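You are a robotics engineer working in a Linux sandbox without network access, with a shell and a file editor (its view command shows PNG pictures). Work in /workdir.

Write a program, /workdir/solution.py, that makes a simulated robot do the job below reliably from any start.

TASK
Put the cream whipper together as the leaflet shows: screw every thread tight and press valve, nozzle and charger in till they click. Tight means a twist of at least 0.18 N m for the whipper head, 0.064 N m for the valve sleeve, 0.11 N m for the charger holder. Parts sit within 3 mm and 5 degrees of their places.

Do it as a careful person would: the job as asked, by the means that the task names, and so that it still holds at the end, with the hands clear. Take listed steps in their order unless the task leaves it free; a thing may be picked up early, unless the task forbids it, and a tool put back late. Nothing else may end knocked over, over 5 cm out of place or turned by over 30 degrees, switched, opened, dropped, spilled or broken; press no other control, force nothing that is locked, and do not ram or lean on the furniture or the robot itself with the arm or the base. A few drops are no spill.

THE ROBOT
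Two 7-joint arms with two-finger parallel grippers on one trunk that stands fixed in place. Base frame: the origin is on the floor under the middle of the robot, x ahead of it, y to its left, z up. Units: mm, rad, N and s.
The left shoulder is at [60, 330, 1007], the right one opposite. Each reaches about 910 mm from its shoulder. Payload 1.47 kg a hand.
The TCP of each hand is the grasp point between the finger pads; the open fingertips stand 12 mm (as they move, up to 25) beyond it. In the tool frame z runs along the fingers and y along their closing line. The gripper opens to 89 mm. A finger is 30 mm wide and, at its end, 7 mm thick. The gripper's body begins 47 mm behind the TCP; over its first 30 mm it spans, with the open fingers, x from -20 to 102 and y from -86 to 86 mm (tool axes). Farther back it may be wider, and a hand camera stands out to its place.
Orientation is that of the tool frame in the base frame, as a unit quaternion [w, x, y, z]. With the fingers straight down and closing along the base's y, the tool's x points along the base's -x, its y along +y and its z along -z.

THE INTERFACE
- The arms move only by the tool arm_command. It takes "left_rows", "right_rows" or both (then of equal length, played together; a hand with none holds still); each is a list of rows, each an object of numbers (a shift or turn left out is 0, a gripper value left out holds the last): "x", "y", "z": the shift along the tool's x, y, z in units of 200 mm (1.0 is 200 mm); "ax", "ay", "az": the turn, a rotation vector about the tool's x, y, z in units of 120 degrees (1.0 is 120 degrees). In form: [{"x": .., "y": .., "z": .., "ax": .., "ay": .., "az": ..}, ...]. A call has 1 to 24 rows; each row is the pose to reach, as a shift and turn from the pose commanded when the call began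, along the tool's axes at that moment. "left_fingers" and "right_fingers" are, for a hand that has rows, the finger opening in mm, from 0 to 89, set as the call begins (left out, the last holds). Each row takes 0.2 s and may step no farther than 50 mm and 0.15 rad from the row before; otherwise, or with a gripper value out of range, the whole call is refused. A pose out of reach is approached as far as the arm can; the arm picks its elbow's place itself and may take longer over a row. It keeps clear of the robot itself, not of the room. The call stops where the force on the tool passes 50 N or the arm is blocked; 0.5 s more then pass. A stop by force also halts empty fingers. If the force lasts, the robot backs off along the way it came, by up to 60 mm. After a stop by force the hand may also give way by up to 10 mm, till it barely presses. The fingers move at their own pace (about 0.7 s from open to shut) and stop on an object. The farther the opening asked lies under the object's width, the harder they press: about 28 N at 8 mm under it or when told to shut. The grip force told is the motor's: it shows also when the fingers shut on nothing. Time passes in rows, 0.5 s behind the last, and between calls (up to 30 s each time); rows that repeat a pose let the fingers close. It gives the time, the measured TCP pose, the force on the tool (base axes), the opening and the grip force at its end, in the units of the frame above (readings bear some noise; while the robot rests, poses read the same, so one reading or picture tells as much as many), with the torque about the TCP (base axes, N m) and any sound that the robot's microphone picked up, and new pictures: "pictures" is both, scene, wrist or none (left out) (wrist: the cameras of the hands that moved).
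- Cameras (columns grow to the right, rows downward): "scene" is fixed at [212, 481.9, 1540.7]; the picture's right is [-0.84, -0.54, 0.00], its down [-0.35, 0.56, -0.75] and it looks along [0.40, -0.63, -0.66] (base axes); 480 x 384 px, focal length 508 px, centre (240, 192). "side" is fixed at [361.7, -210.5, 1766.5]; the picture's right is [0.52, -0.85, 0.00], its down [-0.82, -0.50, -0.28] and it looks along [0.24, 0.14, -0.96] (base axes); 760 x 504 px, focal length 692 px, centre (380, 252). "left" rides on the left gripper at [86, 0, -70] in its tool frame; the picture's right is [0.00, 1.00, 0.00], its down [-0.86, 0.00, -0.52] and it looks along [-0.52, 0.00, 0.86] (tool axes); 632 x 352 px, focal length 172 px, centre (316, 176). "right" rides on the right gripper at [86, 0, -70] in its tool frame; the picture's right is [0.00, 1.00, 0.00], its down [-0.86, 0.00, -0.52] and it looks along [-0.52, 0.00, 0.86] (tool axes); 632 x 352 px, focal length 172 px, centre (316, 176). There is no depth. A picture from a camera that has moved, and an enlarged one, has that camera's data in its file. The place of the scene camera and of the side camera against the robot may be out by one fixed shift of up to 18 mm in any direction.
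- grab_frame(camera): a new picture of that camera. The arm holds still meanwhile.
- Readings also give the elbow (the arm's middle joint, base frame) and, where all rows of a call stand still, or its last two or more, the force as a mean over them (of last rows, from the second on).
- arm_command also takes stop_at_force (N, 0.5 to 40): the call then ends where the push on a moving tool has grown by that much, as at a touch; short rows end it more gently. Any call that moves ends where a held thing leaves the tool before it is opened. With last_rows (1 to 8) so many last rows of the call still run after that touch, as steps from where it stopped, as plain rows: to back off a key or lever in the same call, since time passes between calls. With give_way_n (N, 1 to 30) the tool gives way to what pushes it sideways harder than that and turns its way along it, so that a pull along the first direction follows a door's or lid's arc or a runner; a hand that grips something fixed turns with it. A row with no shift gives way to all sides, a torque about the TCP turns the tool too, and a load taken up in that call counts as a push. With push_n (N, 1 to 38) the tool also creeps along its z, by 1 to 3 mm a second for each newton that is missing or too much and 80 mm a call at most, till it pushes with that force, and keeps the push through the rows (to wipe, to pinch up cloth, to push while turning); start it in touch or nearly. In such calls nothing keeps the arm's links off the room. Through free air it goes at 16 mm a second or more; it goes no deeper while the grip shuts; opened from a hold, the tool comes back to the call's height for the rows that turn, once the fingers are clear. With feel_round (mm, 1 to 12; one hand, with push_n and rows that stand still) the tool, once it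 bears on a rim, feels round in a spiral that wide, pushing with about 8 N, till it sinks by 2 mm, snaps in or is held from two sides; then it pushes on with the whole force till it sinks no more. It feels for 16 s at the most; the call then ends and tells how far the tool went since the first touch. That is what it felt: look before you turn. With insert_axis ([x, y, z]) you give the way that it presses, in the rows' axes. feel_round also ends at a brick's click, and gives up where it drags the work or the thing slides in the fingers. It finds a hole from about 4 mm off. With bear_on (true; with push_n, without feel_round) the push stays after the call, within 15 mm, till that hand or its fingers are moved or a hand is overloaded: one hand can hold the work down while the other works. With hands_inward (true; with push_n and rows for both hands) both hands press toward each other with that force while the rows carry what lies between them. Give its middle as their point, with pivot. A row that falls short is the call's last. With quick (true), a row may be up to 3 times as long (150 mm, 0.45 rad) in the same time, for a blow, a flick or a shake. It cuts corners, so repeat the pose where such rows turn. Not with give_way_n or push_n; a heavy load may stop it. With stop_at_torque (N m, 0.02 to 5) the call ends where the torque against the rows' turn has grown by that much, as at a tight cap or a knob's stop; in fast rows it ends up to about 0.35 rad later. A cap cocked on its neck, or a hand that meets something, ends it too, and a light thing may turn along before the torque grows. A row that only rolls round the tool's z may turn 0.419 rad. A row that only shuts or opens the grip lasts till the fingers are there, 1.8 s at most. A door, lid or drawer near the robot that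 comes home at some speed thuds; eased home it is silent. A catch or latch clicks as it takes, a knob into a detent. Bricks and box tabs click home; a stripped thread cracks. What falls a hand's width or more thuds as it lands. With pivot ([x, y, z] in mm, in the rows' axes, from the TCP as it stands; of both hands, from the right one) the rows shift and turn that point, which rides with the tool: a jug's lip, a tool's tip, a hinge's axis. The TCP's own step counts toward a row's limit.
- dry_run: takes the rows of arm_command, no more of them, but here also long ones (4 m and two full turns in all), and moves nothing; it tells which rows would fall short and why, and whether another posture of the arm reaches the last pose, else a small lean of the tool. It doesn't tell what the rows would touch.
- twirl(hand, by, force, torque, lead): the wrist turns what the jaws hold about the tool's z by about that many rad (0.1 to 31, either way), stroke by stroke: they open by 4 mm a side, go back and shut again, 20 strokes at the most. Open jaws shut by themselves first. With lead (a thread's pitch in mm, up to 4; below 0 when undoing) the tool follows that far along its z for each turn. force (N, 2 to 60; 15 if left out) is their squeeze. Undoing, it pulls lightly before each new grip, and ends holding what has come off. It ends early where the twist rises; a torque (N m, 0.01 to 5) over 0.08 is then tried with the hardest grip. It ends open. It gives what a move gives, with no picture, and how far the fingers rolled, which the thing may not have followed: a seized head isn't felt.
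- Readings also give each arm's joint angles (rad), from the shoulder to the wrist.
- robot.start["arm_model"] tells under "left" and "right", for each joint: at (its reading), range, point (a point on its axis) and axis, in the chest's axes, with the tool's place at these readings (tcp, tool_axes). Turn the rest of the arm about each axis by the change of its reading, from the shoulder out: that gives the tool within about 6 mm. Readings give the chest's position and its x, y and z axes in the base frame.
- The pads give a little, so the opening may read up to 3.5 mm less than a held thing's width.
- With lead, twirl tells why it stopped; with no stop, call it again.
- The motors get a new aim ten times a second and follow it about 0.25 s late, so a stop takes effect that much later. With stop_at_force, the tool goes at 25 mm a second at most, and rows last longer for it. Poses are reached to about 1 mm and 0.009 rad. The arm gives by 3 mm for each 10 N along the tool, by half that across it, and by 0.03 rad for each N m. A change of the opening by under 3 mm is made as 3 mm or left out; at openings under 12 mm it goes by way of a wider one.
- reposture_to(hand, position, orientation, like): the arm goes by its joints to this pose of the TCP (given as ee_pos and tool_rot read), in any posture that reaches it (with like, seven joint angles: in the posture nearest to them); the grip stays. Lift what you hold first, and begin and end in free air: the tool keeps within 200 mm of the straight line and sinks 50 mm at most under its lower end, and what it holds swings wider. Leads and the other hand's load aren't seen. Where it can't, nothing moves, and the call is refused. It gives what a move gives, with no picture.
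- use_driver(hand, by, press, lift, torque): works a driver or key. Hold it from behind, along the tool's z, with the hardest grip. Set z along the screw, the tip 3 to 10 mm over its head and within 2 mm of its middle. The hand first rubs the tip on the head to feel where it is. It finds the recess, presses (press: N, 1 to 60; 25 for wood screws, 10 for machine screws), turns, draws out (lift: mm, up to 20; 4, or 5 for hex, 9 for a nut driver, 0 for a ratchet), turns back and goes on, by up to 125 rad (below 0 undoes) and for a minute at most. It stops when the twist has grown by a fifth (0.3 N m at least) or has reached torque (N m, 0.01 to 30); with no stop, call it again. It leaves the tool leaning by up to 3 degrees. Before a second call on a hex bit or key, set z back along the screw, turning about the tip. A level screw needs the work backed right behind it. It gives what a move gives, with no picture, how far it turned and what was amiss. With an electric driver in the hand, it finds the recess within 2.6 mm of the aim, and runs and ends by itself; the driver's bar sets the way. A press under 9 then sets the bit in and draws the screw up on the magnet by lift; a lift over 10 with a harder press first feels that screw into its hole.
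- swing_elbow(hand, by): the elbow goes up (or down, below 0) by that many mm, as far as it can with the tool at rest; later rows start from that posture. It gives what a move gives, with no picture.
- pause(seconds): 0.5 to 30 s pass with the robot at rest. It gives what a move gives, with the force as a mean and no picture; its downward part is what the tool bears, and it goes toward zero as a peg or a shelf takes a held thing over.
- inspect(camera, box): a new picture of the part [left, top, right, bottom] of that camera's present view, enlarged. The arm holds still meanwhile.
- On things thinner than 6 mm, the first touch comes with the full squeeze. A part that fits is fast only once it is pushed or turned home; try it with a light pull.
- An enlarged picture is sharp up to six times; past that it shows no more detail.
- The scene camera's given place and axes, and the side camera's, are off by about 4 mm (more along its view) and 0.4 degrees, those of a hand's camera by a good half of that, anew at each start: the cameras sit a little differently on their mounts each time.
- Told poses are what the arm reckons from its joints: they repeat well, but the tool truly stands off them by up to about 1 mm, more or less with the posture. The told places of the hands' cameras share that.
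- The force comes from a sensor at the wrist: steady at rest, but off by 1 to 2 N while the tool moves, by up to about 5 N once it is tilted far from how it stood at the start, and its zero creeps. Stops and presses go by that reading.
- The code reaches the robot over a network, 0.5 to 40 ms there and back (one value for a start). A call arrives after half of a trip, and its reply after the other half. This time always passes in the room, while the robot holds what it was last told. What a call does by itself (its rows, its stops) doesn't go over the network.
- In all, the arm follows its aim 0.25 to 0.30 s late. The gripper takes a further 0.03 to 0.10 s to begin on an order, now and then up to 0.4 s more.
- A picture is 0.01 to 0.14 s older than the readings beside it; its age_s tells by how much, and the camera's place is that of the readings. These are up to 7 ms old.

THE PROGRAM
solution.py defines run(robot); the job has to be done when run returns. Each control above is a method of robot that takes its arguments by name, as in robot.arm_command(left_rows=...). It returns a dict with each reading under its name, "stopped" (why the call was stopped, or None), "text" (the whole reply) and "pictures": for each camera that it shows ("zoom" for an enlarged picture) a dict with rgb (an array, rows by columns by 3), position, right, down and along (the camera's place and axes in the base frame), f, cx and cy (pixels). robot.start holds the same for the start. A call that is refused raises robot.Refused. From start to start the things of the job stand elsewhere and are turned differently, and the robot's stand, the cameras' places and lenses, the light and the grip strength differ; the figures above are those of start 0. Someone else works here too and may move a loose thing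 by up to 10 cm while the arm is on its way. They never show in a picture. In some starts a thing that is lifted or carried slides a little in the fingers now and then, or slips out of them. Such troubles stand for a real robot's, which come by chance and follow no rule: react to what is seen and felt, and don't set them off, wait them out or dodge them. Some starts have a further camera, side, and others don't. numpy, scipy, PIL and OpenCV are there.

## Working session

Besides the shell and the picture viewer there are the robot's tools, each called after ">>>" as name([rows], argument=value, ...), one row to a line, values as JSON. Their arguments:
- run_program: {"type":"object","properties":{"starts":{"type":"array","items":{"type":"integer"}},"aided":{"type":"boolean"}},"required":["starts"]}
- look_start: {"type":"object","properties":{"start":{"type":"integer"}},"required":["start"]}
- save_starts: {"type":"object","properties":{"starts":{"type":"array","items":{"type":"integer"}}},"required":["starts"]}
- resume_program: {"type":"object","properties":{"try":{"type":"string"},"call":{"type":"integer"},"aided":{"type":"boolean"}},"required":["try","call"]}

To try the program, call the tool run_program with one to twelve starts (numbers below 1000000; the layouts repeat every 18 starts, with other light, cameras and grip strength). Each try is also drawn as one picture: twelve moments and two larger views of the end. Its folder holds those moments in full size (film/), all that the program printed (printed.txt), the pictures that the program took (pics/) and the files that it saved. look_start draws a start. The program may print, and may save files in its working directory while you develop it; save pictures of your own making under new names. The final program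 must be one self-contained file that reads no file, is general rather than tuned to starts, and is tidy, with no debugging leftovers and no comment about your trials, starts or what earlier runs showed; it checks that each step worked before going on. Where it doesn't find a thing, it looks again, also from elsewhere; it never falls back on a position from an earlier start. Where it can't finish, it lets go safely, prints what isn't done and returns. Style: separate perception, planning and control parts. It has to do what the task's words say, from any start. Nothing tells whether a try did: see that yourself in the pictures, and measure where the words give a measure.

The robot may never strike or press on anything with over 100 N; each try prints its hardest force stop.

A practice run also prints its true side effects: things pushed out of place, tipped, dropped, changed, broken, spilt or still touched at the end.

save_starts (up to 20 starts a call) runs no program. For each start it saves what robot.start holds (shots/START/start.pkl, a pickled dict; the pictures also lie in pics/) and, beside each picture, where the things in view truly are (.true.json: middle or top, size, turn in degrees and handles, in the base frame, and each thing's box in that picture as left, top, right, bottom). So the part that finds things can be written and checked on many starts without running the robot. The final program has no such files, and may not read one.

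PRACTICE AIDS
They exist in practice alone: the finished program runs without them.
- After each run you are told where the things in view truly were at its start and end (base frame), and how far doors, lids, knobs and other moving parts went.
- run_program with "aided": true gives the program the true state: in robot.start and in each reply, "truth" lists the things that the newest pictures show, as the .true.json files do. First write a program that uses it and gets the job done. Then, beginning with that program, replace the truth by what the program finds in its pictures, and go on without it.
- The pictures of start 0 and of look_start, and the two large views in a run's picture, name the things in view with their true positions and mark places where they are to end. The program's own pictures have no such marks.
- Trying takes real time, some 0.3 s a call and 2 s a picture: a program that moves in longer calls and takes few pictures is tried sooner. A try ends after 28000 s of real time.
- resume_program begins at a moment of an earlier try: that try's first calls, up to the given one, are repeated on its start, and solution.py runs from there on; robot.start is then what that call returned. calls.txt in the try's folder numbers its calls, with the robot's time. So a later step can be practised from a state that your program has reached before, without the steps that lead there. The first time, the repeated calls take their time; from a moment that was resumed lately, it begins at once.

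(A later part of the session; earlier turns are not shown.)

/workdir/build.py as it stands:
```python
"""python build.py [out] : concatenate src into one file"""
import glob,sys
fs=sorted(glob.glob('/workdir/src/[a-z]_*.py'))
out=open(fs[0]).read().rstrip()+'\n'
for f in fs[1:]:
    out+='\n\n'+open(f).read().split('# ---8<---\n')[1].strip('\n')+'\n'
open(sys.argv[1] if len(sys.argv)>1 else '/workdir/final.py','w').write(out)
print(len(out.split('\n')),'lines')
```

```bash
cd /workdir && cat runs/065_start163/log.txt | sed -n '/PICK right holder/,/holder is fitted/p' | cut -c1-190 | tail -90
```

```text
  616 #379 -
  624 #384   see sleeve at [641.3  -0.7 801. ] tilt90 az0 ERR[ 0.3  0.3 -0. ] t90 s1.17 [381, 384]
  624 #384 PICK right sleeve cost0.1 open35 lean0
  628 #387   confirm sleeve at [641.3  -0.8 801. ] tilt90 az0 ERR[ 0.3  0.2 -0. ] t90
  634 #391   holds w21.6 f20.3
  645 #394   whipper s0.26 head at [ 641.3 -290.1  920.1] tilt0 az-95 ERR[ 0.3 -0.1  0.1] t0 dyaw-2
  645 #395   inhand s0.59 sleeve at [ 626.8 -362.7  984.2] tilt0 az85 ERR[-0.2  0.3 -1.8] t0 moved [-1.4  0.   0.2] 0.0deg 395
  652 #397   lower True off [-0.4  0.1  3.4]
  655 #399 -
  663 #404   whipper s0.73 head at [ 641.9 -290.   920.1] tilt0 az-95 ERR[0.9 1.  0.1] t0 dyaw-2
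  663 #404   see sleeve at [ 633.7 -273.2  951.4] tilt2 az85 ERR[0.7 0.8 0.4] t0 s1.05 [402, 404]
  663 #404   whipper s0.74 head at [ 641.9 -289.9  920.1] tilt0 az-95 ERR[0.9 1.1 0.1] t0 dyaw-2
  663 #404 SCREW sleeve
  738 #453   stroke True 107 93 93 160
  741 #456 -
  745 #460   whipper s0.74 head at [ 642.7 -289.6  920.1] tilt0 az-94 ERR[0.7 0.4 0.1] t0 dyaw-1
  745 #460   see sleeve at [ 634.6 -272.8  947. ] tilt1 az120 ERR[0.6 1.2 1. ] t0 s1.11 [458, 460]
  745 #460   whipper s0.74 head at [ 642.7 -289.5  920.1] tilt0 az-95 ERR[0.7 0.5 0.1] t0 dyaw-2
  745 #460 >> The sleeve is fitted.
  745 #460 -
  750 #464   see nozzle at [ 700.7 -376.3  789. ] tilt90 az-2 ERR[ 0.7 -0.3  1. ] t90 s1.01 [462, 464]
  750 #464 PICK right nozzle cost0.0 open31 lean0
  753 #468   confirm nozzle at [ 700.8 -376.4  789. ] tilt90 az-1 ERR[ 0.8 -0.4  1. ] t90
  759 #472   holds w16.5 f19.5
  764 #474   whipper s0.10 head at [ 642.9 -289.6  920.1] tilt0 az-95 ERR[1.9 0.4 0.1] t0 dyaw-2
  764 #475   inhand s0.66 nozzle at [ 628.1 -362.1  998.3] tilt0 az86 ERR[ 0.1 -0.1  0.3] t0 moved [-0.5 -0.1  0.1] 0.1deg 475
  786 #478   heard snap in ['push', 'lower', 'put_on']
  786 #478   lower True off [-1.  -1.  -0.3]
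  788 #480 -
  797 #486   whipper s0.71 head at [ 642.9 -289.5  920.1] tilt0 az-94 ERR[0.9 0.5 0.1] t0 dyaw-1
  797 #486   see nozzle at [ 634.7 -273.   974.7] tilt0 az86 ERR[0.7 0.  0.7] t0 s0.96 [483, 486]
  797 #486   whipper s0.70 head at [ 642.9 -289.5  920.1] tilt0 az-94 ERR[0.9 0.5 0.1] t0 dyaw-1
  797 #486 >> The nozzle is fitted.
  797 #486 -
  804 #490   see charger at [600.8  -1.1 799. ] tilt90 az78 ERR[-0.2  1.9 -0. ] t90 s1.15 [488, 490]
  804 #490 PICK right charger cost0.1 open31 lean0
  810 #494   confirm charger at [600.6  -1.8 799. ] tilt90 az78 ERR[-0.4  1.2 -0. ] t90
  817 #498   holds w17.6 f21.4
  817 #498   route 3 14s [601.1   1.7 840.5] [ 624.9 -410.7  992.4]
  834 #501   whipper s0.24 head at [ 641.8 -288.2  920.1] tilt0 az-94 ERR[-0.2  0.8  0.1] t0 dyaw-1
  834 #502   inhand s0.73 charger at [ 626.6 -393.   989.4] tilt0 az11 ERR[-0.4  0.   1.4] t0 moved [-0.6 -0.1  0.2] 0.0deg 502
  843 #505   heard snap in ['push', 'lower', 'put_on']
  843 #505   lower True off [ 0.1 -2.1 -1.3]
  846 #507 -
  856 #512   whipper s0.69 head at [ 641.9 -289.7  920.2] tilt0 az-94 ERR[0.9 0.3 0.2] t0 dyaw-1
  856 #512   see charger at [ 632.3 -303.8  963.5] tilt1 az11 ERR[0.3 0.2 0.5] t1 s0.98 [509, 512]
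  856 #512   whipper s0.69 head at [ 641.9 -289.7  920.2] tilt0 az-94 ERR[0.9 0.3 0.2] t0 dyaw-1
  856 #512 >> The charger is fitted.
  856 #512 -
  864 #516   see holder at [724.7 -57.3 810. ] tilt90 az-91 ERR[ 0.7 -1.3  7. ] t90 s1.03 [514, 516]
  864 #516 PICK right holder cost0.5 open40 lean5
  871 #519   confirm holder at [725.3 -57.1 808.7] tilt90 az-90 ERR[ 1.3 -1.1  5.7] t90
  877 #523   STOP stopped in row 3 (right hand): the held thing left the tool ['go', 'pick', 'fit_next']
  878 #524 >> Setback: stopped in row 3 (right hand): the held thing left the tool.
  880 #525 -
  886 #529   see holder at [724.1 -58.  803.4] tilt90 az86 ERR[ 0.1 -0.  -0.6] t90 s1.01 [527, 529]
  886 #529 PICK right holder cost0.5 open40 lean5
  893 #533   confirm holder at [724.  -58.  803.4] tilt90 az86 ERR[ 0.   0.  -0.6] t90
  899 #537   holds w26.0 f22.5
  899 #537   route 3 7s [724.7 -51.8 842. ] [ 625.3 -408.4 1057. ]
  910 #540   whipper s0.16 head at [ 642.  -289.7  920.2] tilt0 az-94 ERR[1.  0.3 0.2] t0 dyaw-1
  910 #541   inhand s0.54 holder at [ 625.9 -393.7 1051.8] tilt0 az-4 ERR[-0.1 -5.7  1.8] t6 moved [ 0.5  0.  -0.2] 0.0deg 541
  934 #545   lower False off [-1.7  0.1 70. ]
  937 #548   whipper s0.13 head at [ 642.  -289.7  920.2] tilt0 az-94 ERR[1.  0.3 0.2] t0 dyaw-1
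  937 #549   inhand s0.56 holder at [ 628.1 -394.6 1050.1] tilt0 az-2 ERR[ 0.1 -6.6  1.1] t5 moved [ 0.2  0.  -0.6] 0.1deg 549
  962 #553   lower False off [-2.1 -1.8 70.1]
  964 #556   whipper s0.15 head at [ 642.  -289.7  920.2] tilt0 az-94 ERR[1.  0.3 0.2] t0 dyaw-1
  964 #557   inhand s0.55 holder at [ 627.5 -394.6 1051. ] tilt0 az-3 ERR[-0.5 -6.6  2. ] t5 moved [ 0.2  0.  -0.2] 0.1deg 557
  988 #561   lower False off [ 0.   2.4 70.7]
  990 #562 >> Setback: the holder did not go onto its seat.
  990 #562 PUT [ 660.5 -396.5  793.4]
 1003 #567 -
 1010 #573   see holder at [ 658.5 -395.   793.4] tilt90 az1 ERR[ 0.5  0.  -0.6] t90 s1.11 [569, 571, 573]
 1010 #573 PICK right holder cost0.0 open40 lean0
 1015 #577   confirm holder at [ 658.4 -394.9  793.4] tilt90 az1 ERR[ 0.4  0.1 -0.6] t90
 1021 #581   holds w26.0 f21.8
 1029 #584   whipper s0.20 head at [ 642.  -289.7  920.2] tilt0 az-94 ERR[1.  0.3 0.2] t0 dyaw-2
 1029 #585   inhand s0.62 holder at [ 626.1 -395.  1050. ] tilt1 az87 ERR[ 0.1 -1.   0. ] t0 moved [-0.6 -0.   0.2] 0.3deg 585
 1044 #589   lower True off [-0.3 -0.2  6.2]
 1047 #591 -
 1057 #598   whipper s0.68 head at [ 642.4 -289.1  920.2] tilt0 az-91 ERR[1.4 0.9 0.2] t0 dyaw1
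 1057 #598   see holder at [ 632.3 -304.2  973. ] tilt2 az-91 ERR[ 0.3 -0.2  1. ] t0 s1.09 [595, 598]
 1057 #598   whipper s0.68 head at [ 642.4 -289.1  920.2] tilt0 az-90 ERR[1.4 0.9 0.2] t0 dyaw2
 1057 #598 SCREW holder
 1142 #655   stroke True 143 167 140 160 223
 1145 #658 -
 1151 #663   whipper s0.67 head at [ 642.5 -289.5  920.2] tilt0 az-90 ERR[1.5 0.5 0.2] t0 dyaw2
 1151 #663   see holder at [ 632.5 -304.1  966.8] tilt1 az-53 ERR[ 0.5 -0.1  0.8] t0 s1.07 [660, 663]
 1151 #663   whipper s0.68 head at [ 642.4 -289.5  920.2] tilt0 az-91 ERR[1.4 0.5 0.2] t0 dyaw1
 1151 #663 >> The holder is fitted.
```

```bash
cd /workdir && awk '{n=substr($2,2)+0; if(n>=445 && n<=680) print}' runs/065_start164/log.txt | cut -c1-170
```

```text
  700 #448   whipper s0.70 head at [ 531.7 -367.9  920.1] tilt0 az-97 ERR[-0.3  0.1  0.1] t0 dyaw-2
  700 #448   see sleeve at [ 524.3 -350.6  946.4] tilt0 az-97 ERR[0.3 0.4 0.4] t0 s0.86 [446, 448]
  700 #448   whipper s0.70 head at [ 531.8 -367.8  920.1] tilt0 az-97 ERR[-0.2  0.2  0.1] t0 dyaw-2
  700 #448 >> The sleeve is fitted.
  700 #448 -
  708 #453   see nozzle at [493.8   9.9 798.6] tilt99 az-1 ERR[-0.2 -0.1  0.6] t99 s0.98 [451, 453]
  708 #453 PICK right nozzle cost0.4 open31 lean1
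  713 #457   confirm nozzle at [493.7  10.1 798.6] tilt99 az-0 ERR[-0.3  0.1  0.6] t99
  719 #461   holds w17.5 f24.7
  732 #463   heard thud in ['take_route', 'travel', 'put_on']
  732 #463   STOP stopped in row 20 (right hand): the held thing left the tool ['take_route', 'travel', 'put_on']
  733 #464 >> Setback: stopped in row 20 (right hand): the held thing left the tool.
  734 #465 -
  749 #471   see nozzle NONE [469, 471]
  754 #475   see nozzle at [ 563.2 -429.4  798. ] tilt0 az0 ERR[ 0.2  1.6 -0. ] t0 s0.56 [473, 475]
  781 #486   see nozzle NONE [484, 486]
  788 #492   see nozzle at [ 564.2 -430.5  798. ] tilt0 az0 ERR[1.2 0.5 0. ] t0 s0.58 [489, 492]
  788 #492 >> Setback: the nozzle is not where it was.
  788 #492 -
  796 #498   whipper s0.69 head at [ 531.  -367.3  920.1] tilt0 az-96 ERR[-0.   0.7  0.1] t0 dyaw-1
  796 #498   see nozzle NONE [495, 498]
  802 #503   whipper s0.69 head at [ 531.  -367.2  920.1] tilt0 az-96 ERR[0.  0.8 0.1] t0 dyaw-2
  802 #503   see nozzle NONE [500, 503]
  802 #503 SURVEY
  853 #575   survey bottle at [ 522.  -366.4  847.6] tilt0 az-96 ERR[0.  0.6 0.6] t0
  853 #575   survey charger at [ 592.3 -115.   789. ] tilt90 az1 ERR[0.3 0.  0. ] t90
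  853 #575   survey holder at [511.9 -51.7 803.4] tilt90 az0 ERR[-0.1  0.3 -0.6] t90
  853 #575   survey seal at [ 522.  -366.3  913.1] tilt0 az-96 ERR[-1.   0.7  0.1] t0
  853 #575   survey head at [ 531.  -367.2  920.1] tilt0 az-96 ERR[0.  0.8 0.1] t0 dyaw-2
  853 #575   survey valve at [ 523.6 -350.4  941. ] tilt0 az-96 ERR[-0.4  0.6  0. ] t0
  853 #575   survey sleeve at [ 523.6 -350.4  946. ] tilt0 az-96 ERR[-0.4  0.6  0. ] t0
  853 #575   survey nozzle at [688.   58.2 796.8] tilt111 az100 ERR[125.  489.2  -1.2] t0
  853 #575   room 392.5 230.0 [791.1 120.2 780. ] [ 708.5 -214.2  780. ] [545.3  25.3 780. ]
  853 #575 -
  863 #579   see nozzle at [689.   61.4 793.5] tilt96 az-90 ERR[126.  492.4  -4.5] t0 s0.70 [577, 579]
  863 #579 -
  885 #587   see nozzle NONE [585, 587]
  890 #591   see nozzle at [699.6  56.3 788.5] tilt112 az-99 ERR[136.6 487.3  -9.5] t0 s0.68 [589, 591]
  895 #595   see nozzle at [700.6  57.8 786.9] tilt113 az-112 ERR[137.6 488.8 -11.1] t0 s0.66 [593, 595]
  895 #595 -
  895 #595 >> Setback: the nozzle cannot be grasped.
  895 #595 -
  916 #602   see nozzle at [688.9  61.5 795.1] tilt89 az102 ERR[125.9 492.5  -2.9] t0 s0.65 [600, 602]
  916 #602 -
  916 #602 >> Setback: the nozzle cannot be grasped.
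  916 #602 -
  926 #606   see nozzle at [688.5  62.9 795. ] tilt99 az100 ERR[125.5 493.9  -3. ] t0 s0.52 [604, 606]
  926 #606 -
  926 #606 >> Setback: the nozzle cannot be grasped.
  926 #606 -
  939 #610   whipper s0.64 head at [ 531.3 -367.6  920.1] tilt0 az-96 ERR[0.3 0.4 0.1] t0 dyaw-2
  939 #610   see nozzle NONE [608, 610]
  944 #614   whipper s0.62 head at [ 531.4 -367.2  920. ] tilt0 az-95 ERR[0.4 0.8 0. ] t0 dyaw-1
  944 #614   see nozzle at [ 563.  -432.9  798. ] tilt180 az13 ERR[-0.  -1.9 -0. ] t0 s0.79 [612, 614]
  955 #619   see nozzle at [ 563.6 -429.1  798. ] tilt0 az0 ERR[ 0.6  1.9 -0. ] t0 s0.66 [617, 619]
  955 #619 -
  963 #624   see nozzle at [ 563.9 -429.4  798. ] tilt0 az-0 ERR[ 0.9  1.6 -0. ] t0 s0.63 [621, 624]
  963 #624 PICK right nozzle cost3.6 open31 lean8
  970 #627   confirm nozzle at [ 563.8 -429.4  798. ] tilt0 az-0 ERR[ 0.8  1.6 -0. ] t0
  976 #631   holds w17.5 f27.0
  976 #631 PUT [ 572.5 -450.   789. ]
  983 #633   STOP stopped in row 6 (right hand): the held thing left the tool ['take_route', 'travel', 'put_down']
  984 #634 >> Setback: stopped in row 6 (right hand): the held thing left the tool.
  988 #636 -
  995 #642   see nozzle at [ 567.2 -460.5  788.6] tilt99 az-114 ERR[ 0.2 -0.5  0.6] t99 s0.78 [640, 642]
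  995 #642 -
  995 #642 STEADY
 1005 #647   see bottle at [ 522.8 -366.5  847.5] tilt0 az-95 ERR[0.8 0.5 0.5] t0 s0.96 [645, 647]
 1005 #647   whipper s0.61 head at [ 531.5 -367.1  920. ] tilt0 az-94 ERR[0.5 0.9 0. ] t0 dyaw0
 1032 #659   whipper s0.68 head at [ 532.3 -367.4  920.1] tilt0 az-94 ERR[1.3 0.6 0.1] t0 dyaw0
 1038 #661   steady w61.6 f28.0 [ 522.6 -366.6  780. ]
 1038 #661 -
 1044 #665   see nozzle at [ 567.4 -459.3  788.6] tilt99 az-114 ERR[0.4 0.7 0.6] t99 s0.75 [663, 665]
 1044 #665 PICK right nozzle cost0.6 open31 lean1
 1049 #668   confirm nozzle at [ 567.5 -459.2  788.6] tilt99 az-114 ERR[0.5 0.8 0.6] t99
 1057 #672   holds w16.3 f22.7
 1067 #675   whipper s0.03 head at [ 532.3 -367.4  920.1] tilt0 az-94 ERR[ 1.3 -0.4  0.1] t0 dyaw0
 1067 #676   inhand s0.66 nozzle at [ 518.6 -438.6  997.6] tilt0 az-153 ERR[ 0.6 -0.6  0.6] t0 moved [-0.3  0.   0.2] 0.0deg 676
 1076 #679   heard snap in ['push', 'lower', 'put_on']
 1076 #679   lower True off [ 0.2 -1.2 -0.2]
```

```bash
cd /workdir && awk '{n=substr($2,2)+0; if(n>=490 && n<=545) print}' runs/065_start187/log.txt | cut -c1-170; echo; awk '{n=substr($2,2)+0; if(n>=335 && n<=420) print}' runs/065_start181/log.txt | cut -c1-170
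```

```text
  827 #493   holds w17.6 f23.1
  839 #496   whipper s0.24 head at [ 586.8 -337.   920.1] tilt0 az-94 ERR[-0.2 -1.   0.1] t0 dyaw1
  839 #497   inhand s0.83 charger at [ 570.2 -438.7  988.3] tilt0 az86 ERR[ 0.2  1.3 -0.7] t0 moved [-0.2  0.   1.4] 0.1deg 497
  853 #500   heard snap in ['push', 'lower', 'put_on']
  853 #500   lower True off [-0.8  2.7 -2.5]
  855 #502 -
  865 #508   whipper s0.65 head at [ 586.2 -336.4  920.1] tilt0 az-96 ERR[-0.8 -0.4  0.1] t0 dyaw-1
  865 #508   see charger at [ 575.9 -349.9  962.8] tilt1 az-96 ERR[-0.1  0.1 -1.2] t1 s0.97 [505, 508]
  865 #508   whipper s0.65 head at [ 586.2 -336.4  920.1] tilt0 az-96 ERR[-0.8 -0.4  0.1] t0 dyaw-1
  865 #508 >> The charger is fitted.
  865 #508 -
  870 #512   route None 14s [488.4 -95.8 997.6] [519.5 -58.2 871.9]
  870 #512 >> Setback: there is no free way for the hand.
  870 #512 -
  888 #518   see holder at [ 586.8 -142.4  793.4] tilt90 az-1 ERR[-0.2 -1.4 -0.6] t90 s1.03 [514, 516, 518]
  888 #518 PICK right holder cost0.0 open40 lean0
  892 #521   confirm holder at [ 586.8 -142.2  793.4] tilt90 az-1 ERR[-0.2 -1.2 -0.6] t90
  898 #525   holds w26.4 f24.8
  909 #528   whipper s0.15 head at [ 586.3 -336.5  920.1] tilt0 az-96 ERR[-0.7 -0.5  0.1] t0 dyaw-1
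  909 #529   inhand s0.57 holder at [ 565.8 -439.1 1050.7] tilt0 az84 ERR[-0.2 -0.1 -0.3] t0 moved [-0.2  0.   0.6] 0.3deg 529
  924 #532   lower True off [0.3 0.7 5.5]
  927 #534 -
  937 #541   whipper s0.64 head at [ 585.5 -337.5  920.1] tilt0 az-98 ERR[-0.5 -1.5  0.1] t0 dyaw-3
  937 #541   see holder at [ 576.3 -351.5  971.9] tilt2 az84 ERR[ 0.3 -1.5 -0.1] t0 s1.01 [538, 541]
  937 #541   whipper s0.63 head at [ 585.6 -337.5  920.1] tilt0 az-97 ERR[-0.4 -1.5  0.1] t0 dyaw-2
  937 #541 SCREW holder

  561 #346   stroke True 177 363
  564 #349 -
  568 #353   see head at [ 637.  -293.   921.3] tilt1 az-93 ERR[ 1.  -1.   1.3] t0 dyaw0 s1.02 [351, 353]
  568 #353   whipper s0.46 bottle at [ 628.6 -293.2  847.5] tilt0 az-0 ERR[ 1.6 -1.2 -0.5] t0
  568 #353 >> The head is fitted.
  568 #353 -
  576 #358   see valve at [653.6 -96.  785.5] tilt101 az4 ERR[ -3.4   3.  -11.5] t90 s0.67 [355, 358]
  595 #366 -
  595 #366 >> Setback: the valve cannot be grasped.
  595 #366 -
  609 #371   see valve at [ 657.2 -100.6  796.8] tilt90 az0 ERR[ 0.2 -1.6 -0.2] t90 s1.05 [369, 371]
  609 #371 -
  609 #371 STEADY
  613 #375   see bottle at [ 628.6 -292.9  847.5] tilt0 az-93 ERR[ 1.6 -1.9  0.5] t0 s0.78 [373, 375]
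  613 #375   whipper s0.59 head at [ 637.1 -293.   920. ] tilt0 az-93 ERR[ 1.1 -1.   0. ] t0 dyaw-0
  624 #380   whipper s0.62 head at [ 637.5 -293.3  920. ] tilt0 az-94 ERR[ 1.5 -1.3  0. ] t0 dyaw-1
  629 #382   steady w60.9 f28.0 [ 628.1 -292.5  780. ]
  629 #382 -
  637 #387   see valve at [ 657.1 -100.5  796.8] tilt90 az0 ERR[ 0.1 -1.5 -0.2] t90 s0.98 [384, 387]
  637 #387 PICK right valve cost0.0 open27 lean0
  641 #390   confirm valve at [ 657.1 -100.3  796.8] tilt90 az0 ERR[ 0.1 -1.3 -0.2] t90
  647 #394   holds w13.2 f27.0
  653 #395   STOP stopped in row 18 (right hand): the held thing left the tool ['take_route', 'travel', 'put_on']
  654 #396 >> Setback: stopped in row 18 (right hand): the held thing left the tool.
  656 #397 -
  674 #405   see valve at [ 720.  -330.   786.7] tilt90 az159 ERR[-1.  -0.  -0.3] t90 s0.79 [400, 405]
  684 #410   see valve at [ 722.7 -332.1  786.7] tilt90 az158 ERR[ 1.7 -2.1 -0.3] t90 s0.80 [407, 410]
  684 #410 PICK right valve cost0.8 open27 lean0
  690 #413   confirm valve at [ 722.8 -332.   786.7] tilt90 az158 ERR[ 1.8 -2.  -0.3] t90
  696 #417   holds w13.2 f24.4
  696 #417 PUT [ 697.5 -439.5  786.8]
```

```bash
cd /workdir && python build.py solution.py && python unused.py && cp solution.py solution_v4.py && cp -r src src_ctx14 && diff solution_v3.py solution_v4.py
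```

```text
2497 lines
unused def __mul__
unused def __call__
unused var curves eye
long lines []
[]
607a608,613
> def best_level(shape, starts, views, reaches):
>     """The best of several fits of a thing that stands flat on the table."""
>     poses = [fit_level(shape, start, views, reaches) for start in starts]
>     return max(poses, key=lambda pose: support(shape, pose, views, spacing=4.0))
> 
> 
610,611c616,620
<     leaflet = find_grey_edge(views, (front + 300.0, left - 450.0), (90.0, 320.0), 2 * LEAFLET_HALF_WIDTH)
<     leaflet = fit_level(LEAFLET, leaflet * LEAFLET_SLOPE, views, (20.0, 10.0, 4.0)) * LEAFLET_SLOPE.inverse()
---
>     edge = find_grey_edge(views, (front + 300.0, left - 450.0), (90.0, 320.0), 2 * LEAFLET_HALF_WIDTH)
>     sheet = fit_level(LEAFLET, edge * LEAFLET_SLOPE, views, (20.0, 10.0, 4.0))
>     # The scale's edge may run on from the leaflet's, so the leaflet is placed along it by its sides.
>     slid = [sheet * Pose([0.0, shift, 0.0]) for shift in np.arange(-168.0, 57.0, 14.0)]
>     leaflet = best_level(LEAFLET, slid, views, (10.0, 6.0, 4.0)) * LEAFLET_SLOPE.inverse()
613,614c622,624
<     scale = find_grey_edge(views, (front + 300.0, (left + end) / 2), (90.0, max(left - end, 40.0) / 2), 150.0)
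<     return fit_level(SCALE, scale * Pose([104.0, 0, 0]), views, (16.0, 8.0, 4.0)), leaflet
---
>     edge = find_grey_edge(views, (front + 300.0, (left + end) / 2), (90.0, max(left - end, 40.0) / 2), 150.0)
>     beside = level_grid((leaflet.p[0] + 90.0, (left + end) / 2), (20.0, 20.0), 20.0, TABLE).reshape(-1, 3)
>     return best_level(SCALE, [edge * Pose([104.0, 0, 0]), *map(Pose, beside)], views, (16.0, 8.0, 4.0)), leaflet
918,919c928,929
<         depth, across, height = np.moveaxis(self.leaflet.local(points) + [4.0, 0.0, -8.0], -1, 0)
<         wedge = np.maximum(np.maximum(-depth, 0.5 * height - 0.866 * depth), across - LEAFLET_HALF_WIDTH - 4.0)
---
>         depth, across, height = np.moveaxis(self.leaflet.local(points) + [2.2, 0.0, -6.5], -1, 0)
>         wedge = np.maximum(np.maximum(-depth, 0.5 * height - 0.866 * depth), across - LEAFLET_HALF_WIDTH - 2.2)
1098c1108,1109
<                     options += [(Grasp(tool, width + 2 * gap, width, cost + 0.25 * i + 0.35 * j + doubt + extra), spare)
---
>                     mark = cost + 0.25 * i + 0.35 * j + 1.5 * ramp(depth, 3.0, -1.5) + doubt
>                     options += [(Grasp(tool, width + 2 * gap, width, mark + extra), spare)
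1150c1161
<             lowest = tool.shifted((SEATS[part].entry if part is SEAL else 0.0) * UP)
---
>             lowest = tool.shifted((7.0 if part in (SEAL, HEAD) else 0.0) * UP)  # these two are let go above their seats
1560a1572,1576
>     def doubt_neighbours(self, part):
>         """Have the parts looked at again that may have been pushed into the way of the fingers."""
>         middle = self.poses[part](part.middle)
>         self.examined -= {other for other, pose in self.things(part) if other.distance(pose.local(middle)) < 150.0}
> 
1825c1841
<     """Bring the board, the scale and a part's neighbours up to date from close views of it."""
---
>     """Bring the board, the scale, the leaflet and a part's neighbours up to date from close views of it."""
1830a1847,1851
>     sheet = cell.room.leaflet * LEAFLET_SLOPE
>     if LEAFLET.distance(sheet.local(middle)) < part.span + 30.0:
>         blockers = cell.things() + [(SCALE, cell.room.scale)]
>         sheet = fit(LEAFLET, sheet, views, (4.0, 2.0, 1.5), spread((4.0, 4.0, 0.05), 1e-4), blockers, 3.0)
>         cell.room.leaflet = sheet * LEAFLET_SLOPE.inverse()
1975a1997
>         cell.doubt_neighbours(part)
2103,2106d2124
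<     unseen = [part for part in cell.loose() if part not in cell.examined]
<     if unseen:
<         examine(cell, min(unseen, key=lambda part: cell.poses[part].p[1]))
<         return
2441a2460,2461
>     waiting = cell.loose()[1:] if cell.steadying else cell.loose()
>     unseen = [part for part in waiting if part not in cell.examined]
2443a2464,2465
>     elif unseen:
>         examine(cell, min(unseen, key=lambda part: cell.poses[part].p[1]))
```

>>> run_program(starts=[400,401,402,403,404,405,406,407,408,409,410,411])

```text
start 400: the program ran to its end; ended at 1098 s after 668 calls; force stops 0; side effects: none; picture: runs/066_start400/film.png
truly, at the start (base frame, mm): whipper bottle middle [620.0, -285.0, 847.0], turned -76.0 degrees; red seal middle [636.0, -163.0, 785.0], turned 90.0 degrees; whipper head middle [479.0, -123.0, 807.0], turned -8.0 degrees; blue valve middle [704.0, -163.0, 787.0], turned 74.0 degrees; valve sleeve middle [580.0, 22.0, 801.0], turned -10.0 degrees; star nozzle middle [510.0, 118.0, 788.0], turned 118.0 degrees; cream charger middle [541.0, -10.0, 799.0], turned 0.0 degrees; charger holder middle [487.0, -225.0, 794.0], turned -142.0 degrees; whipper parts board middle [572.0, -16.0, 794.0], turned -91.0 degrees; kitchen scale tare button middle [754.0, 15.0, 799.0], slid to -0.0 (shut 0.0, open 2.0)
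truly, at the end (base frame, mm): whipper bottle middle [533.0, -364.0, 847.0], turned -77.0 degrees; red seal middle [534.0, -364.0, 913.0], turned 111.0 degrees; whipper head middle [542.0, -365.0, 920.0], turned -97.0 degrees; blue valve middle [536.0, -348.0, 941.0], turned -20.0 degrees; valve sleeve middle [536.0, -348.0, 946.0], turned -89.0 degrees; star nozzle middle [535.0, -348.0, 974.0], turned 61.0 degrees; cream charger middle [532.0, -379.0, 964.0], turned -111.0 degrees; charger holder middle [532.0, -379.0, 966.0], turned -24.0 degrees; freezer door middle [668.0, 558.0, 1265.0], turned to 0.0 degrees (shut 0.0, open 112.0)
truly, parts that move: kitchen scale tare button slides from 0 (shut) to 2 (open) mm: -0 at the start, -0 to -0 on the way, -0 at the end; freezer door turns from 0 (shut) to 112 (open) degrees: 0 at the start, 0 to 0 on the way, 0 at the end; blender speed dial turns from 0 (shut) to 135 (open) degrees: 0 at the start, 0 to 0 on the way, 0 at the end; pulse button slides from 0 (shut) to 3 (open) mm: -0 at the start, -0 to -0 on the way, -0 at the end
The seal is fitted.
Setback: stopped in row 21 (right hand): the held thing left the tool.
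The head is fitted.
Setback: stopped in row 7 (right hand): the held thing left the tool.
Setback: stopped in row 18 (right hand): the held thing left the tool.
Setback: stopped in row 13 (right hand): the held thing left the tool.
The valve is fitted.
The sleeve is fitted.
Setback: stopped in row 16 (right hand): the held thing left the tool.
The nozzle is fitted.
The charger is fitted.
The holder is fitted.
The nozzle is fitted.
The whipper is together.

start 401: the program ran to its end; ended at 1033 s after 611 calls; force stops 0; side effects: none; picture: runs/066_start401/film.png
truly, at the start (base frame, mm): whipper bottle middle [597.0, -176.0, 847.0], turned -92.0 degrees; red seal middle [518.0, -201.0, 785.0], turned -20.0 degrees; whipper head middle [630.0, 11.0, 810.0], turned -134.0 degrees; blue valve middle [631.0, 234.0, 787.0], turned 110.0 degrees; valve sleeve middle [523.0, -108.0, 791.0], turned -73.0 degrees; star nozzle middle [444.0, 79.0, 788.0], turned -178.0 degrees; cream charger middle [674.0, -72.0, 789.0], turned 147.0 degrees; charger holder middle [570.0, 236.0, 794.0], turned 71.0 degrees; whipper parts board middle [545.0, 75.0, 794.0], turned -90.0 degrees; kitchen scale tare button middle [704.0, 115.0, 799.0], slid to -0.0 (shut 0.0, open 2.0)
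truly, at the end (base frame, mm): whipper bottle middle [527.0, -369.0, 847.0], turned -101.0 degrees; red seal middle [527.0, -369.0, 913.0], turned -46.0 degrees; whipper head middle [534.0, -374.0, 920.0], turned -122.0 degrees; blue valve middle [535.0, -355.0, 941.0], turned -110.0 degrees; valve sleeve middle [535.0, -355.0, 946.0], turned -122.0 degrees; star nozzle middle [535.0, -355.0, 974.0], turned -141.0 degrees; cream charger middle [519.0, -382.0, 964.0], turned -132.0 degrees; charger holder middle [519.0, -381.0, 966.0], turned 133.0 degrees
truly, parts that move: kitchen scale tare button slides from 0 (shut) to 2 (open) mm: -0 at the start, -0 to -0 on the way, -0 at the end; blender speed dial turns from 0 (shut) to 135 (open) degrees: 0 at the start, 0 to 0 on the way, 0 at the end; pulse button slides from 0 (shut) to 3 (open) mm: -0 at the start, -0 to -0 on the way, -0 at the end
Setback: the fingers met something on their way to the nozzle.
Setback: the fingers met something on their way to the nozzle.
The seal is fitted.
The head is fitted.
The valve is fitted.
The sleeve is fitted.
The nozzle is fitted.
The charger is fitted.
The holder is fitted.
The nozzle is fitted.
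The whipper is together.

start 402: the program ran to its end; ended at 1161 s after 699 calls; force stops 0; side effects: none; picture: runs/066_start402/film.png
truly, at the start (base frame, mm): whipper bottle middle [670.0, -125.0, 847.0], turned -111.0 degrees; red seal middle [560.0, -31.0, 785.0], turned 66.0 degrees; whipper head middle [528.0, 120.0, 804.0], turned 134.0 degrees; blue valve middle [750.0, 128.0, 787.0], turned -7.0 degrees; valve sleeve middle [688.0, -23.0, 791.0], turned -22.0 degrees; star nozzle middle [576.0, 259.0, 788.0], turned 96.0 degrees; cream charger middle [700.0, 267.0, 789.0], turned 145.0 degrees; charger holder middle [646.0, 157.0, 803.0], turned -113.0 degrees
truly, at the end (base frame, mm): whipper bottle middle [626.0, -292.0, 847.0], turned -114.0 degrees; red seal middle [627.0, -292.0, 913.0], turned 73.0 degrees; whipper head middle [635.0, -292.0, 920.0], turned -88.0 degrees; blue valve middle [626.0, -276.0, 941.0], turned 153.0 degrees; valve sleeve middle [626.0, -276.0, 946.0], turned 38.0 degrees; star nozzle middle [626.0, -276.0, 974.0], turned -64.0 degrees; cream charger middle [626.0, -307.0, 964.0], turned 33.0 degrees; charger holder middle [627.0, -306.0, 966.0], turned -75.0 degrees
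truly, parts that move: kitchen scale tare button slides from 0 (shut) to 2 (open) mm: -0 at the start, -0 to -0 on the way, -0 at the end; blender speed dial turns from 0 (shut) to 135 (open) degrees: 0 at the start, 0 to 0 on the way, 0 at the end
Setback: stopped in row 13 (left hand): the held thing left the tool.
The seal is fitted.
The head is fitted.
The valve is fitted.
The sleeve is fitted.
The nozzle is fitted.
The charger is fitted.
The holder is fitted.
The nozzle is fitted.
The whipper is together.

start 403: the program ran to its end; ended at 1025 s after 633 calls; force stops 0; side effects: none; picture: runs/066_start403/film.png
truly, at the start (base frame, mm): whipper bottle middle [625.0, -49.0, 847.0], turned -75.0 degrees; red seal middle [621.0, 66.0, 793.0], turned -4.0 degrees; whipper head middle [509.0, -66.0, 800.0], turned 162.0 degrees; blue valve middle [738.0, 184.0, 787.0], turned -56.0 degrees; valve sleeve middle [461.0, 224.0, 791.0], turned 8.0 degrees; star nozzle middle [491.0, 189.0, 788.0], turned -150.0 degrees; cream charger middle [546.0, 267.0, 799.0], turned -105.0 degrees; charger holder middle [702.0, 275.0, 793.0], turned -15.0 degrees
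truly, at the end (base frame, mm): whipper bottle middle [580.0, -335.0, 847.0], turned -74.0 degrees; red seal middle [580.0, -335.0, 913.0], turned -60.0 degrees; whipper head middle [589.0, -336.0, 920.0], turned -96.0 degrees; blue valve middle [582.0, -319.0, 941.0], turned 117.0 degrees; valve sleeve middle [582.0, -319.0, 946.0], turned -84.0 degrees; star nozzle middle [582.0, -320.0, 974.0], turned -71.0 degrees; cream charger middle [579.0, -350.0, 964.0], turned -84.0 degrees; charger holder middle [579.0, -350.0, 966.0], turned -44.0 degrees
truly, parts that move: kitchen scale tare button slides from 0 (shut) to 2 (open) mm: -0 at the start, -0 to -0 on the way, -0 at the end; blender speed dial turns from 0 (shut) to 135 (open) degrees: 0 at the start, 0 to 0 on the way, 0 at the end
The seal is fitted.
The head is fitted.
The valve is fitted.
The sleeve is fitted.
The nozzle is fitted.
The charger is fitted.
The holder is fitted.
The nozzle is fitted.
The whipper is together.

start 404: the program ran to its end; ended at 1125 s after 653 calls; force stops 0; side effects: none; picture: runs/066_start404/film.png
truly, at the start (base frame, mm): whipper bottle middle [657.0, -213.0, 847.0], turned -80.0 degrees; red seal middle [575.0, 6.0, 791.0], turned 95.0 degrees; whipper head middle [742.0, -81.0, 806.0], turned 175.0 degrees; blue valve middle [661.0, 90.0, 797.0], turned 51.0 degrees; valve sleeve middle [742.0, -169.0, 791.0], turned -178.0 degrees; star nozzle middle [553.0, 181.0, 788.0], turned 74.0 degrees; cream charger middle [581.0, -121.0, 789.0], turned -98.0 degrees; charger holder middle [677.0, 172.0, 794.0], turned 178.0 degrees; whipper parts board middle [671.0, 26.0, 794.0], turned -95.0 degrees
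truly, at the end (base frame, mm): whipper bottle middle [626.0, -288.0, 847.0], turned -83.0 degrees; red seal middle [626.0, -287.0, 913.0], turned 26.0 degrees; whipper head middle [635.0, -289.0, 920.0], turned -100.0 degrees; blue valve middle [629.0, -272.0, 941.0], turned -155.0 degrees; valve sleeve middle [629.0, -272.0, 946.0], turned -121.0 degrees; star nozzle middle [629.0, -272.0, 974.0], turned -75.0 degrees; cream charger middle [624.0, -302.0, 964.0], turned -75.0 degrees; charger holder middle [624.0, -302.0, 966.0], turned -84.0 degrees
truly, parts that move: kitchen scale tare button slides from 0 (shut) to 2 (open) mm: -0 at the start, -0 to -0 on the way, -0 at the end; blender speed dial turns from 0 (shut) to 135 (open) degrees: 0 at the start, 0 to 0 on the way, 0 at the end; pulse button slides from 0 (shut) to 3 (open) mm: -0 at the start, -0 to -0 on the way, -0 at the end
The seal is fitted.
The head is fitted.
Setback: stopped in row 17 (right hand): the held thing left the tool.
The valve is fitted.
Setback: stopped in row 10 (right hand): the held thing left the tool.
The sleeve is fitted.
The nozzle is fitted.
The charger is fitted.
The holder is fitted.
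The nozzle is fitted.
The whipper is together.

start 405: the program ran to its end; ended at 1011 s after 630 calls; force stops 0; side effects: none; picture: runs/066_start405/film.png
truly, at the start (base frame, mm): whipper bottle middle [665.0, -282.0, 847.0], turned -79.0 degrees; red seal middle [561.0, 106.0, 785.0], turned 144.0 degrees; whipper head middle [562.0, -231.0, 800.0], turned 82.0 degrees; blue valve middle [707.0, 126.0, 787.0], turned 140.0 degrees; valve sleeve middle [585.0, -4.0, 801.0], turned -42.0 degrees; star nozzle middle [641.0, 133.0, 788.0], turned 148.0 degrees; cream charger middle [734.0, -263.0, 789.0], turned 151.0 degrees; charger holder middle [577.0, -70.0, 803.0], turned 92.0 degrees; whipper parts board middle [625.0, -54.0, 794.0], turned -94.0 degrees
truly, at the end (base frame, mm): whipper bottle middle [580.0, -321.0, 847.0], turned -78.0 degrees; red seal middle [580.0, -321.0, 913.0], turned 56.0 degrees; whipper head middle [589.0, -322.0, 920.0], turned -96.0 degrees; blue valve middle [582.0, -305.0, 941.0], turned -112.0 degrees; valve sleeve middle [582.0, -305.0, 946.0], turned -110.0 degrees; star nozzle middle [582.0, -305.0, 974.0], turned -73.0 degrees; cream charger middle [579.0, -336.0, 963.0], turned -10.0 degrees; charger holder middle [579.0, -336.0, 966.0], turned -87.0 degrees
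truly, parts that move: kitchen scale tare button slides from 0 (shut) to 2 (open) mm: -0 at the start, -0 to -0 on the way, -0 at the end; blender speed dial turns from 0 (shut) to 135 (open) degrees: 0 at the start, 0 to 0 on the way, 0 at the end
Setback: stopped in row 6 (right hand): the held thing left the tool.
The seal is fitted.
The head is fitted.
The valve is fitted.
The sleeve is fitted.
The nozzle is fitted.
The charger is fitted.
The holder is fitted.
The nozzle is fitted.
The whipper is together.

start 406: the program ran to its end; ended at 1259 s after 763 calls; force stops 0; side effects: none; picture: runs/066_start406/film.png
truly, at the start (base frame, mm): whipper bottle middle [638.0, -69.0, 847.0], turned -90.0 degrees; red seal middle [640.0, -179.0, 785.0], turned -103.0 degrees; whipper head middle [622.0, 53.0, 800.0], turned 63.0 degrees; blue valve middle [514.0, 3.0, 787.0], turned 81.0 degrees; valve sleeve middle [459.0, 268.0, 791.0], turned -157.0 degrees; star nozzle middle [515.0, 76.0, 788.0], turned -116.0 degrees; cream charger middle [619.0, 322.0, 789.0], turned 84.0 degrees; charger holder middle [705.0, -52.0, 793.0], turned -167.0 degrees
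truly, at the end (base frame, mm): whipper bottle middle [579.0, -338.0, 847.0], turned -96.0 degrees; red seal middle [579.0, -339.0, 913.0], turned -74.0 degrees; whipper head middle [587.0, -340.0, 920.0], turned -102.0 degrees; blue valve middle [582.0, -322.0, 941.0], turned -92.0 degrees; valve sleeve middle [582.0, -322.0, 946.0], turned -25.0 degrees; star nozzle middle [582.0, -322.0, 974.0], turned -80.0 degrees; cream charger middle [576.0, -352.0, 964.0], turned -179.0 degrees; charger holder middle [576.0, -352.0, 966.0], turned -98.0 degrees
truly, parts that move: kitchen scale tare button slides from 0 (shut) to 2 (open) mm: -0 at the start, -0 to -0 on the way, -0 at the end; blender speed dial turns from 0 (shut) to 135 (open) degrees: 0 at the start, 0 to 0 on the way, 0 at the end
Setback: stopped in row 10 (right hand): the held thing left the tool.
Setback: the bottle has slipped out of the fingers.
Setback: stopped in row 1 (right hand): the held thing left the tool.
The seal is fitted.
The head is fitted.
The valve is fitted.
Setback: stopped in row 9 (right hand): the held thing left the tool.
Setback: stopped in row 6 (right hand): the held thing left the tool.
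The sleeve is fitted.
The nozzle is fitted.
Setback: stopped in row 13 (right hand): the held thing left the tool.
Setback: stopped in row 17 (right hand): the held thing left the tool.
The charger is fitted.
The holder is fitted.
The nozzle is fitted.
The whipper is together.

start 407: the program ran to its end; ended at 1012 s after 629 calls; force stops 0; side effects: none; picture: runs/066_start407/film.png
truly, at the start (base frame, mm): whipper bottle middle [616.0, -86.0, 847.0], turned -90.0 degrees; red seal middle [484.0, 4.0, 785.0], turned -174.0 degrees; whipper head middle [663.0, 24.0, 800.0], turned 75.0 degrees; blue valve middle [587.0, 139.0, 797.0], turned 175.0 degrees; valve sleeve middle [604.0, 320.0, 791.0], turned -144.0 degrees; star nozzle middle [661.0, 335.0, 788.0], turned 136.0 degrees; cream charger middle [545.0, 201.0, 799.0], turned -93.0 degrees; charger holder middle [633.0, 92.0, 803.0], turned 33.0 degrees; whipper parts board middle [615.0, 173.0, 794.0], turned -89.0 degrees
truly, at the end (base frame, mm): whipper bottle middle [581.0, -319.0, 847.0], turned -95.0 degrees; red seal middle [582.0, -319.0, 913.0], turned 168.0 degrees; whipper head middle [590.0, -321.0, 920.0], turned -102.0 degrees; blue valve middle [585.0, -304.0, 941.0], turned 79.0 degrees; valve sleeve middle [585.0, -303.0, 946.0], turned -139.0 degrees; star nozzle middle [585.0, -304.0, 974.0], turned -78.0 degrees; cream charger middle [578.0, -334.0, 964.0], turned -111.0 degrees; charger holder middle [578.0, -333.0, 966.0], turned -116.0 degrees
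truly, parts that move: kitchen scale tare button slides from 0 (shut) to 2 (open) mm: -0 at the start, -0 to -0 on the way, -0 at the end; blender speed dial turns from 0 (shut) to 135 (open) degrees: 0 at the start, 0 to 0 on the way, 0 at the end
The seal is fitted.
The head is fitted.
The valve is fitted.
The sleeve is fitted.
The nozzle is fitted.
The charger is fitted.
The holder is fitted.
The nozzle is fitted.
The whipper is together.

start 408: the program ran to its end; ended at 1072 s after 659 calls; force stops 0; side effects: none; picture: runs/066_start408/film.png
truly, at the start (base frame, mm): whipper bottle middle [686.0, -60.0, 847.0], turned -110.0 degrees; red seal middle [570.0, 338.0, 785.0], turned 171.0 degrees; whipper head middle [552.0, 10.0, 800.0], turned 53.0 degrees; blue valve middle [650.0, 47.0, 787.0], turned 90.0 degrees; valve sleeve middle [518.0, 96.0, 791.0], turned 92.0 degrees; star nozzle middle [520.0, 231.0, 788.0], turned -133.0 degrees; cream charger middle [731.0, 291.0, 796.0], turned -35.0 degrees; charger holder middle [519.0, 191.0, 793.0], turned 43.0 degrees
truly, at the end (base frame, mm): whipper bottle middle [627.0, -291.0, 847.0], turned -115.0 degrees; red seal middle [627.0, -290.0, 913.0], turned 86.0 degrees; whipper head middle [636.0, -292.0, 920.0], turned -100.0 degrees; blue valve middle [630.0, -275.0, 941.0], turned -102.0 degrees; valve sleeve middle [630.0, -275.0, 946.0], turned -114.0 degrees; star nozzle middle [630.0, -275.0, 974.0], turned 10.0 degrees; cream charger middle [624.0, -305.0, 964.0], turned -87.0 degrees; charger holder middle [625.0, -305.0, 966.0], turned -85.0 degrees
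truly, parts that move: kitchen scale tare button slides from 0 (shut) to 2 (open) mm: -0 at the start, -0 to -0 on the way, -0 at the end; blender speed dial turns from 0 (shut) to 135 (open) degrees: 0 at the start, 0 to 0 on the way, 0 at the end; pulse button slides from 0 (shut) to 3 (open) mm: -0 at the start, -0 to -0 on the way, -0 at the end
The seal is fitted.
The head is fitted.
The valve is fitted.
The sleeve is fitted.
The nozzle is fitted.
The charger is fitted.
The holder is fitted.
The nozzle is fitted.
The whipper is together.

start 409: the program ran to its end; ended at 1176 s after 693 calls; force stops 0; side effects: none; picture: runs/066_start409/film.png
truly, at the start (base frame, mm): whipper bottle middle [691.0, -221.0, 847.0], turned -87.0 degrees; red seal middle [601.0, -124.0, 785.0], turned -90.0 degrees; whipper head middle [644.0, 199.0, 800.0], turned 82.0 degrees; blue valve middle [529.0, 111.0, 787.0], turned 166.0 degrees; valve sleeve middle [539.0, -105.0, 791.0], turned 170.0 degrees; star nozzle middle [707.0, 151.0, 788.0], turned 148.0 degrees; cream charger middle [760.0, -56.0, 789.0], turned -89.0 degrees; charger holder middle [601.0, -270.0, 793.0], turned 60.0 degrees; whipper parts board middle [645.0, 25.0, 794.0], turned -90.0 degrees
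truly, at the end (base frame, mm): whipper bottle middle [628.0, -291.0, 847.0], turned -133.0 degrees; red seal middle [628.0, -292.0, 913.0], turned -163.0 degrees; whipper head middle [637.0, -292.0, 920.0], turned -96.0 degrees; blue valve middle [630.0, -275.0, 941.0], turned -86.0 degrees; valve sleeve middle [630.0, -275.0, 946.0], turned -143.0 degrees; star nozzle middle [629.0, -275.0, 974.0], turned -29.0 degrees; cream charger middle [626.0, -306.0, 964.0], turned -86.0 degrees; charger holder middle [626.0, -305.0, 966.0], turned -84.0 degrees
truly, parts that move: kitchen scale tare button slides from 0 (shut) to 2 (open) mm: -0 at the start, -0 to -0 on the way, -0 at the end; blender speed dial turns from 0 (shut) to 135 (open) degrees: 0 at the start, 0 to 0 on the way, 0 at the end
Setback: stopped in row 18 (left hand): the held thing left the tool.
The seal is fitted.
The head is fitted.
The valve is fitted.
Setback: stopped in row 20 (right hand): the held thing left the tool.
The sleeve is fitted.
The nozzle is fitted.
The charger is fitted.
The holder is fitted.
The nozzle is fitted.
The whipper is together.

start 410: the program ran to its end; ended at 1033 s after 624 calls; force stops 0; side effects: none; picture: runs/066_start410/film.png
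truly, at the start (base frame, mm): whipper bottle middle [661.0, -144.0, 847.0], turned -82.0 degrees; red seal middle [741.0, -31.0, 785.0], turned -120.0 degrees; whipper head middle [647.0, 96.0, 810.0], turned -36.0 degrees; blue valve middle [519.0, -7.0, 787.0], turned 119.0 degrees; valve sleeve middle [610.0, -76.0, 791.0], turned 98.0 degrees; star nozzle middle [726.0, 137.0, 799.0], turned 128.0 degrees; cream charger middle [607.0, 298.0, 789.0], turned 111.0 degrees; charger holder middle [524.0, 36.0, 793.0], turned 47.0 degrees; whipper parts board middle [645.0, 125.0, 794.0], turned -90.0 degrees
truly, at the end (base frame, mm): whipper bottle middle [627.0, -291.0, 847.0], turned -118.0 degrees; red seal middle [627.0, -291.0, 913.0], turned -145.0 degrees; whipper head middle [636.0, -291.0, 920.0], turned -91.0 degrees; blue valve middle [628.0, -275.0, 941.0], turned -100.0 degrees; valve sleeve middle [628.0, -275.0, 946.0], turned -90.0 degrees; star nozzle middle [628.0, -275.0, 974.0], turned -115.0 degrees; cream charger middle [627.0, -306.0, 964.0], turned -102.0 degrees; charger holder middle [627.0, -306.0, 966.0], turned -104.0 degrees
truly, parts that move: kitchen scale tare button slides from 0 (shut) to 2 (open) mm: -0 at the start, -0 to -0 on the way, -0 at the end; blender speed dial turns from 0 (shut) to 135 (open) degrees: 0 at the start, 0 to 0 on the way, 0 at the end; pulse button slides from 0 (shut) to 3 (open) mm: -0 at the start, -0 to -0 on the way, -0 at the end
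The seal is fitted.
The head is fitted.
The valve is fitted.
The sleeve is fitted.
The nozzle is fitted.
The charger is fitted.
The holder is fitted.
The nozzle is fitted.
The whipper is together.

start 411: the program ran to its end; ended at 1213 s after 776 calls; force stops 0; side effects: none; picture: runs/066_start411/film.png
truly, at the start (base frame, mm): whipper bottle middle [658.0, -165.0, 847.0], turned -74.0 degrees; red seal middle [557.0, -202.0, 785.0], turned 78.0 degrees; whipper head middle [514.0, -58.0, 800.0], turned 81.0 degrees; blue valve middle [676.0, -86.0, 787.0], turned 116.0 degrees; valve sleeve middle [721.0, -65.0, 791.0], turned 73.0 degrees; star nozzle middle [480.0, 21.0, 788.0], turned -178.0 degrees; cream charger middle [477.0, 102.0, 789.0], turned 48.0 degrees; charger holder middle [467.0, 197.0, 793.0], turned -86.0 degrees; whipper parts board middle [595.0, 75.0, 794.0], turned -90.0 degrees
truly, at the end (base frame, mm): whipper bottle middle [581.0, -320.0, 847.0], turned -73.0 degrees; red seal middle [581.0, -319.0, 913.0], turned 15.0 degrees; whipper head middle [590.0, -321.0, 920.0], turned -96.0 degrees; blue valve middle [583.0, -304.0, 941.0], turned -132.0 degrees; valve sleeve middle [583.0, -304.0, 946.0], turned -54.0 degrees; star nozzle middle [583.0, -304.0, 974.0], turned 61.0 degrees; cream charger middle [580.0, -334.0, 964.0], turned -63.0 degrees; charger holder middle [580.0, -334.0, 966.0], turned -51.0 degrees
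truly, parts that move: kitchen scale tare button slides from 0 (shut) to 2 (open) mm: -0 at the start, -0 to -0 on the way, -0 at the end; blender speed dial turns from 0 (shut) to 135 (open) degrees: 0 at the start, 0 to 0 on the way, 0 at the end
The seal is fitted.
The head is fitted.
Setback: the valve has moved.
The valve is fitted.
The sleeve is fitted.
The nozzle is fitted.
The charger is fitted.
The holder is fitted.
The nozzle is fitted.
The whipper is together.
```

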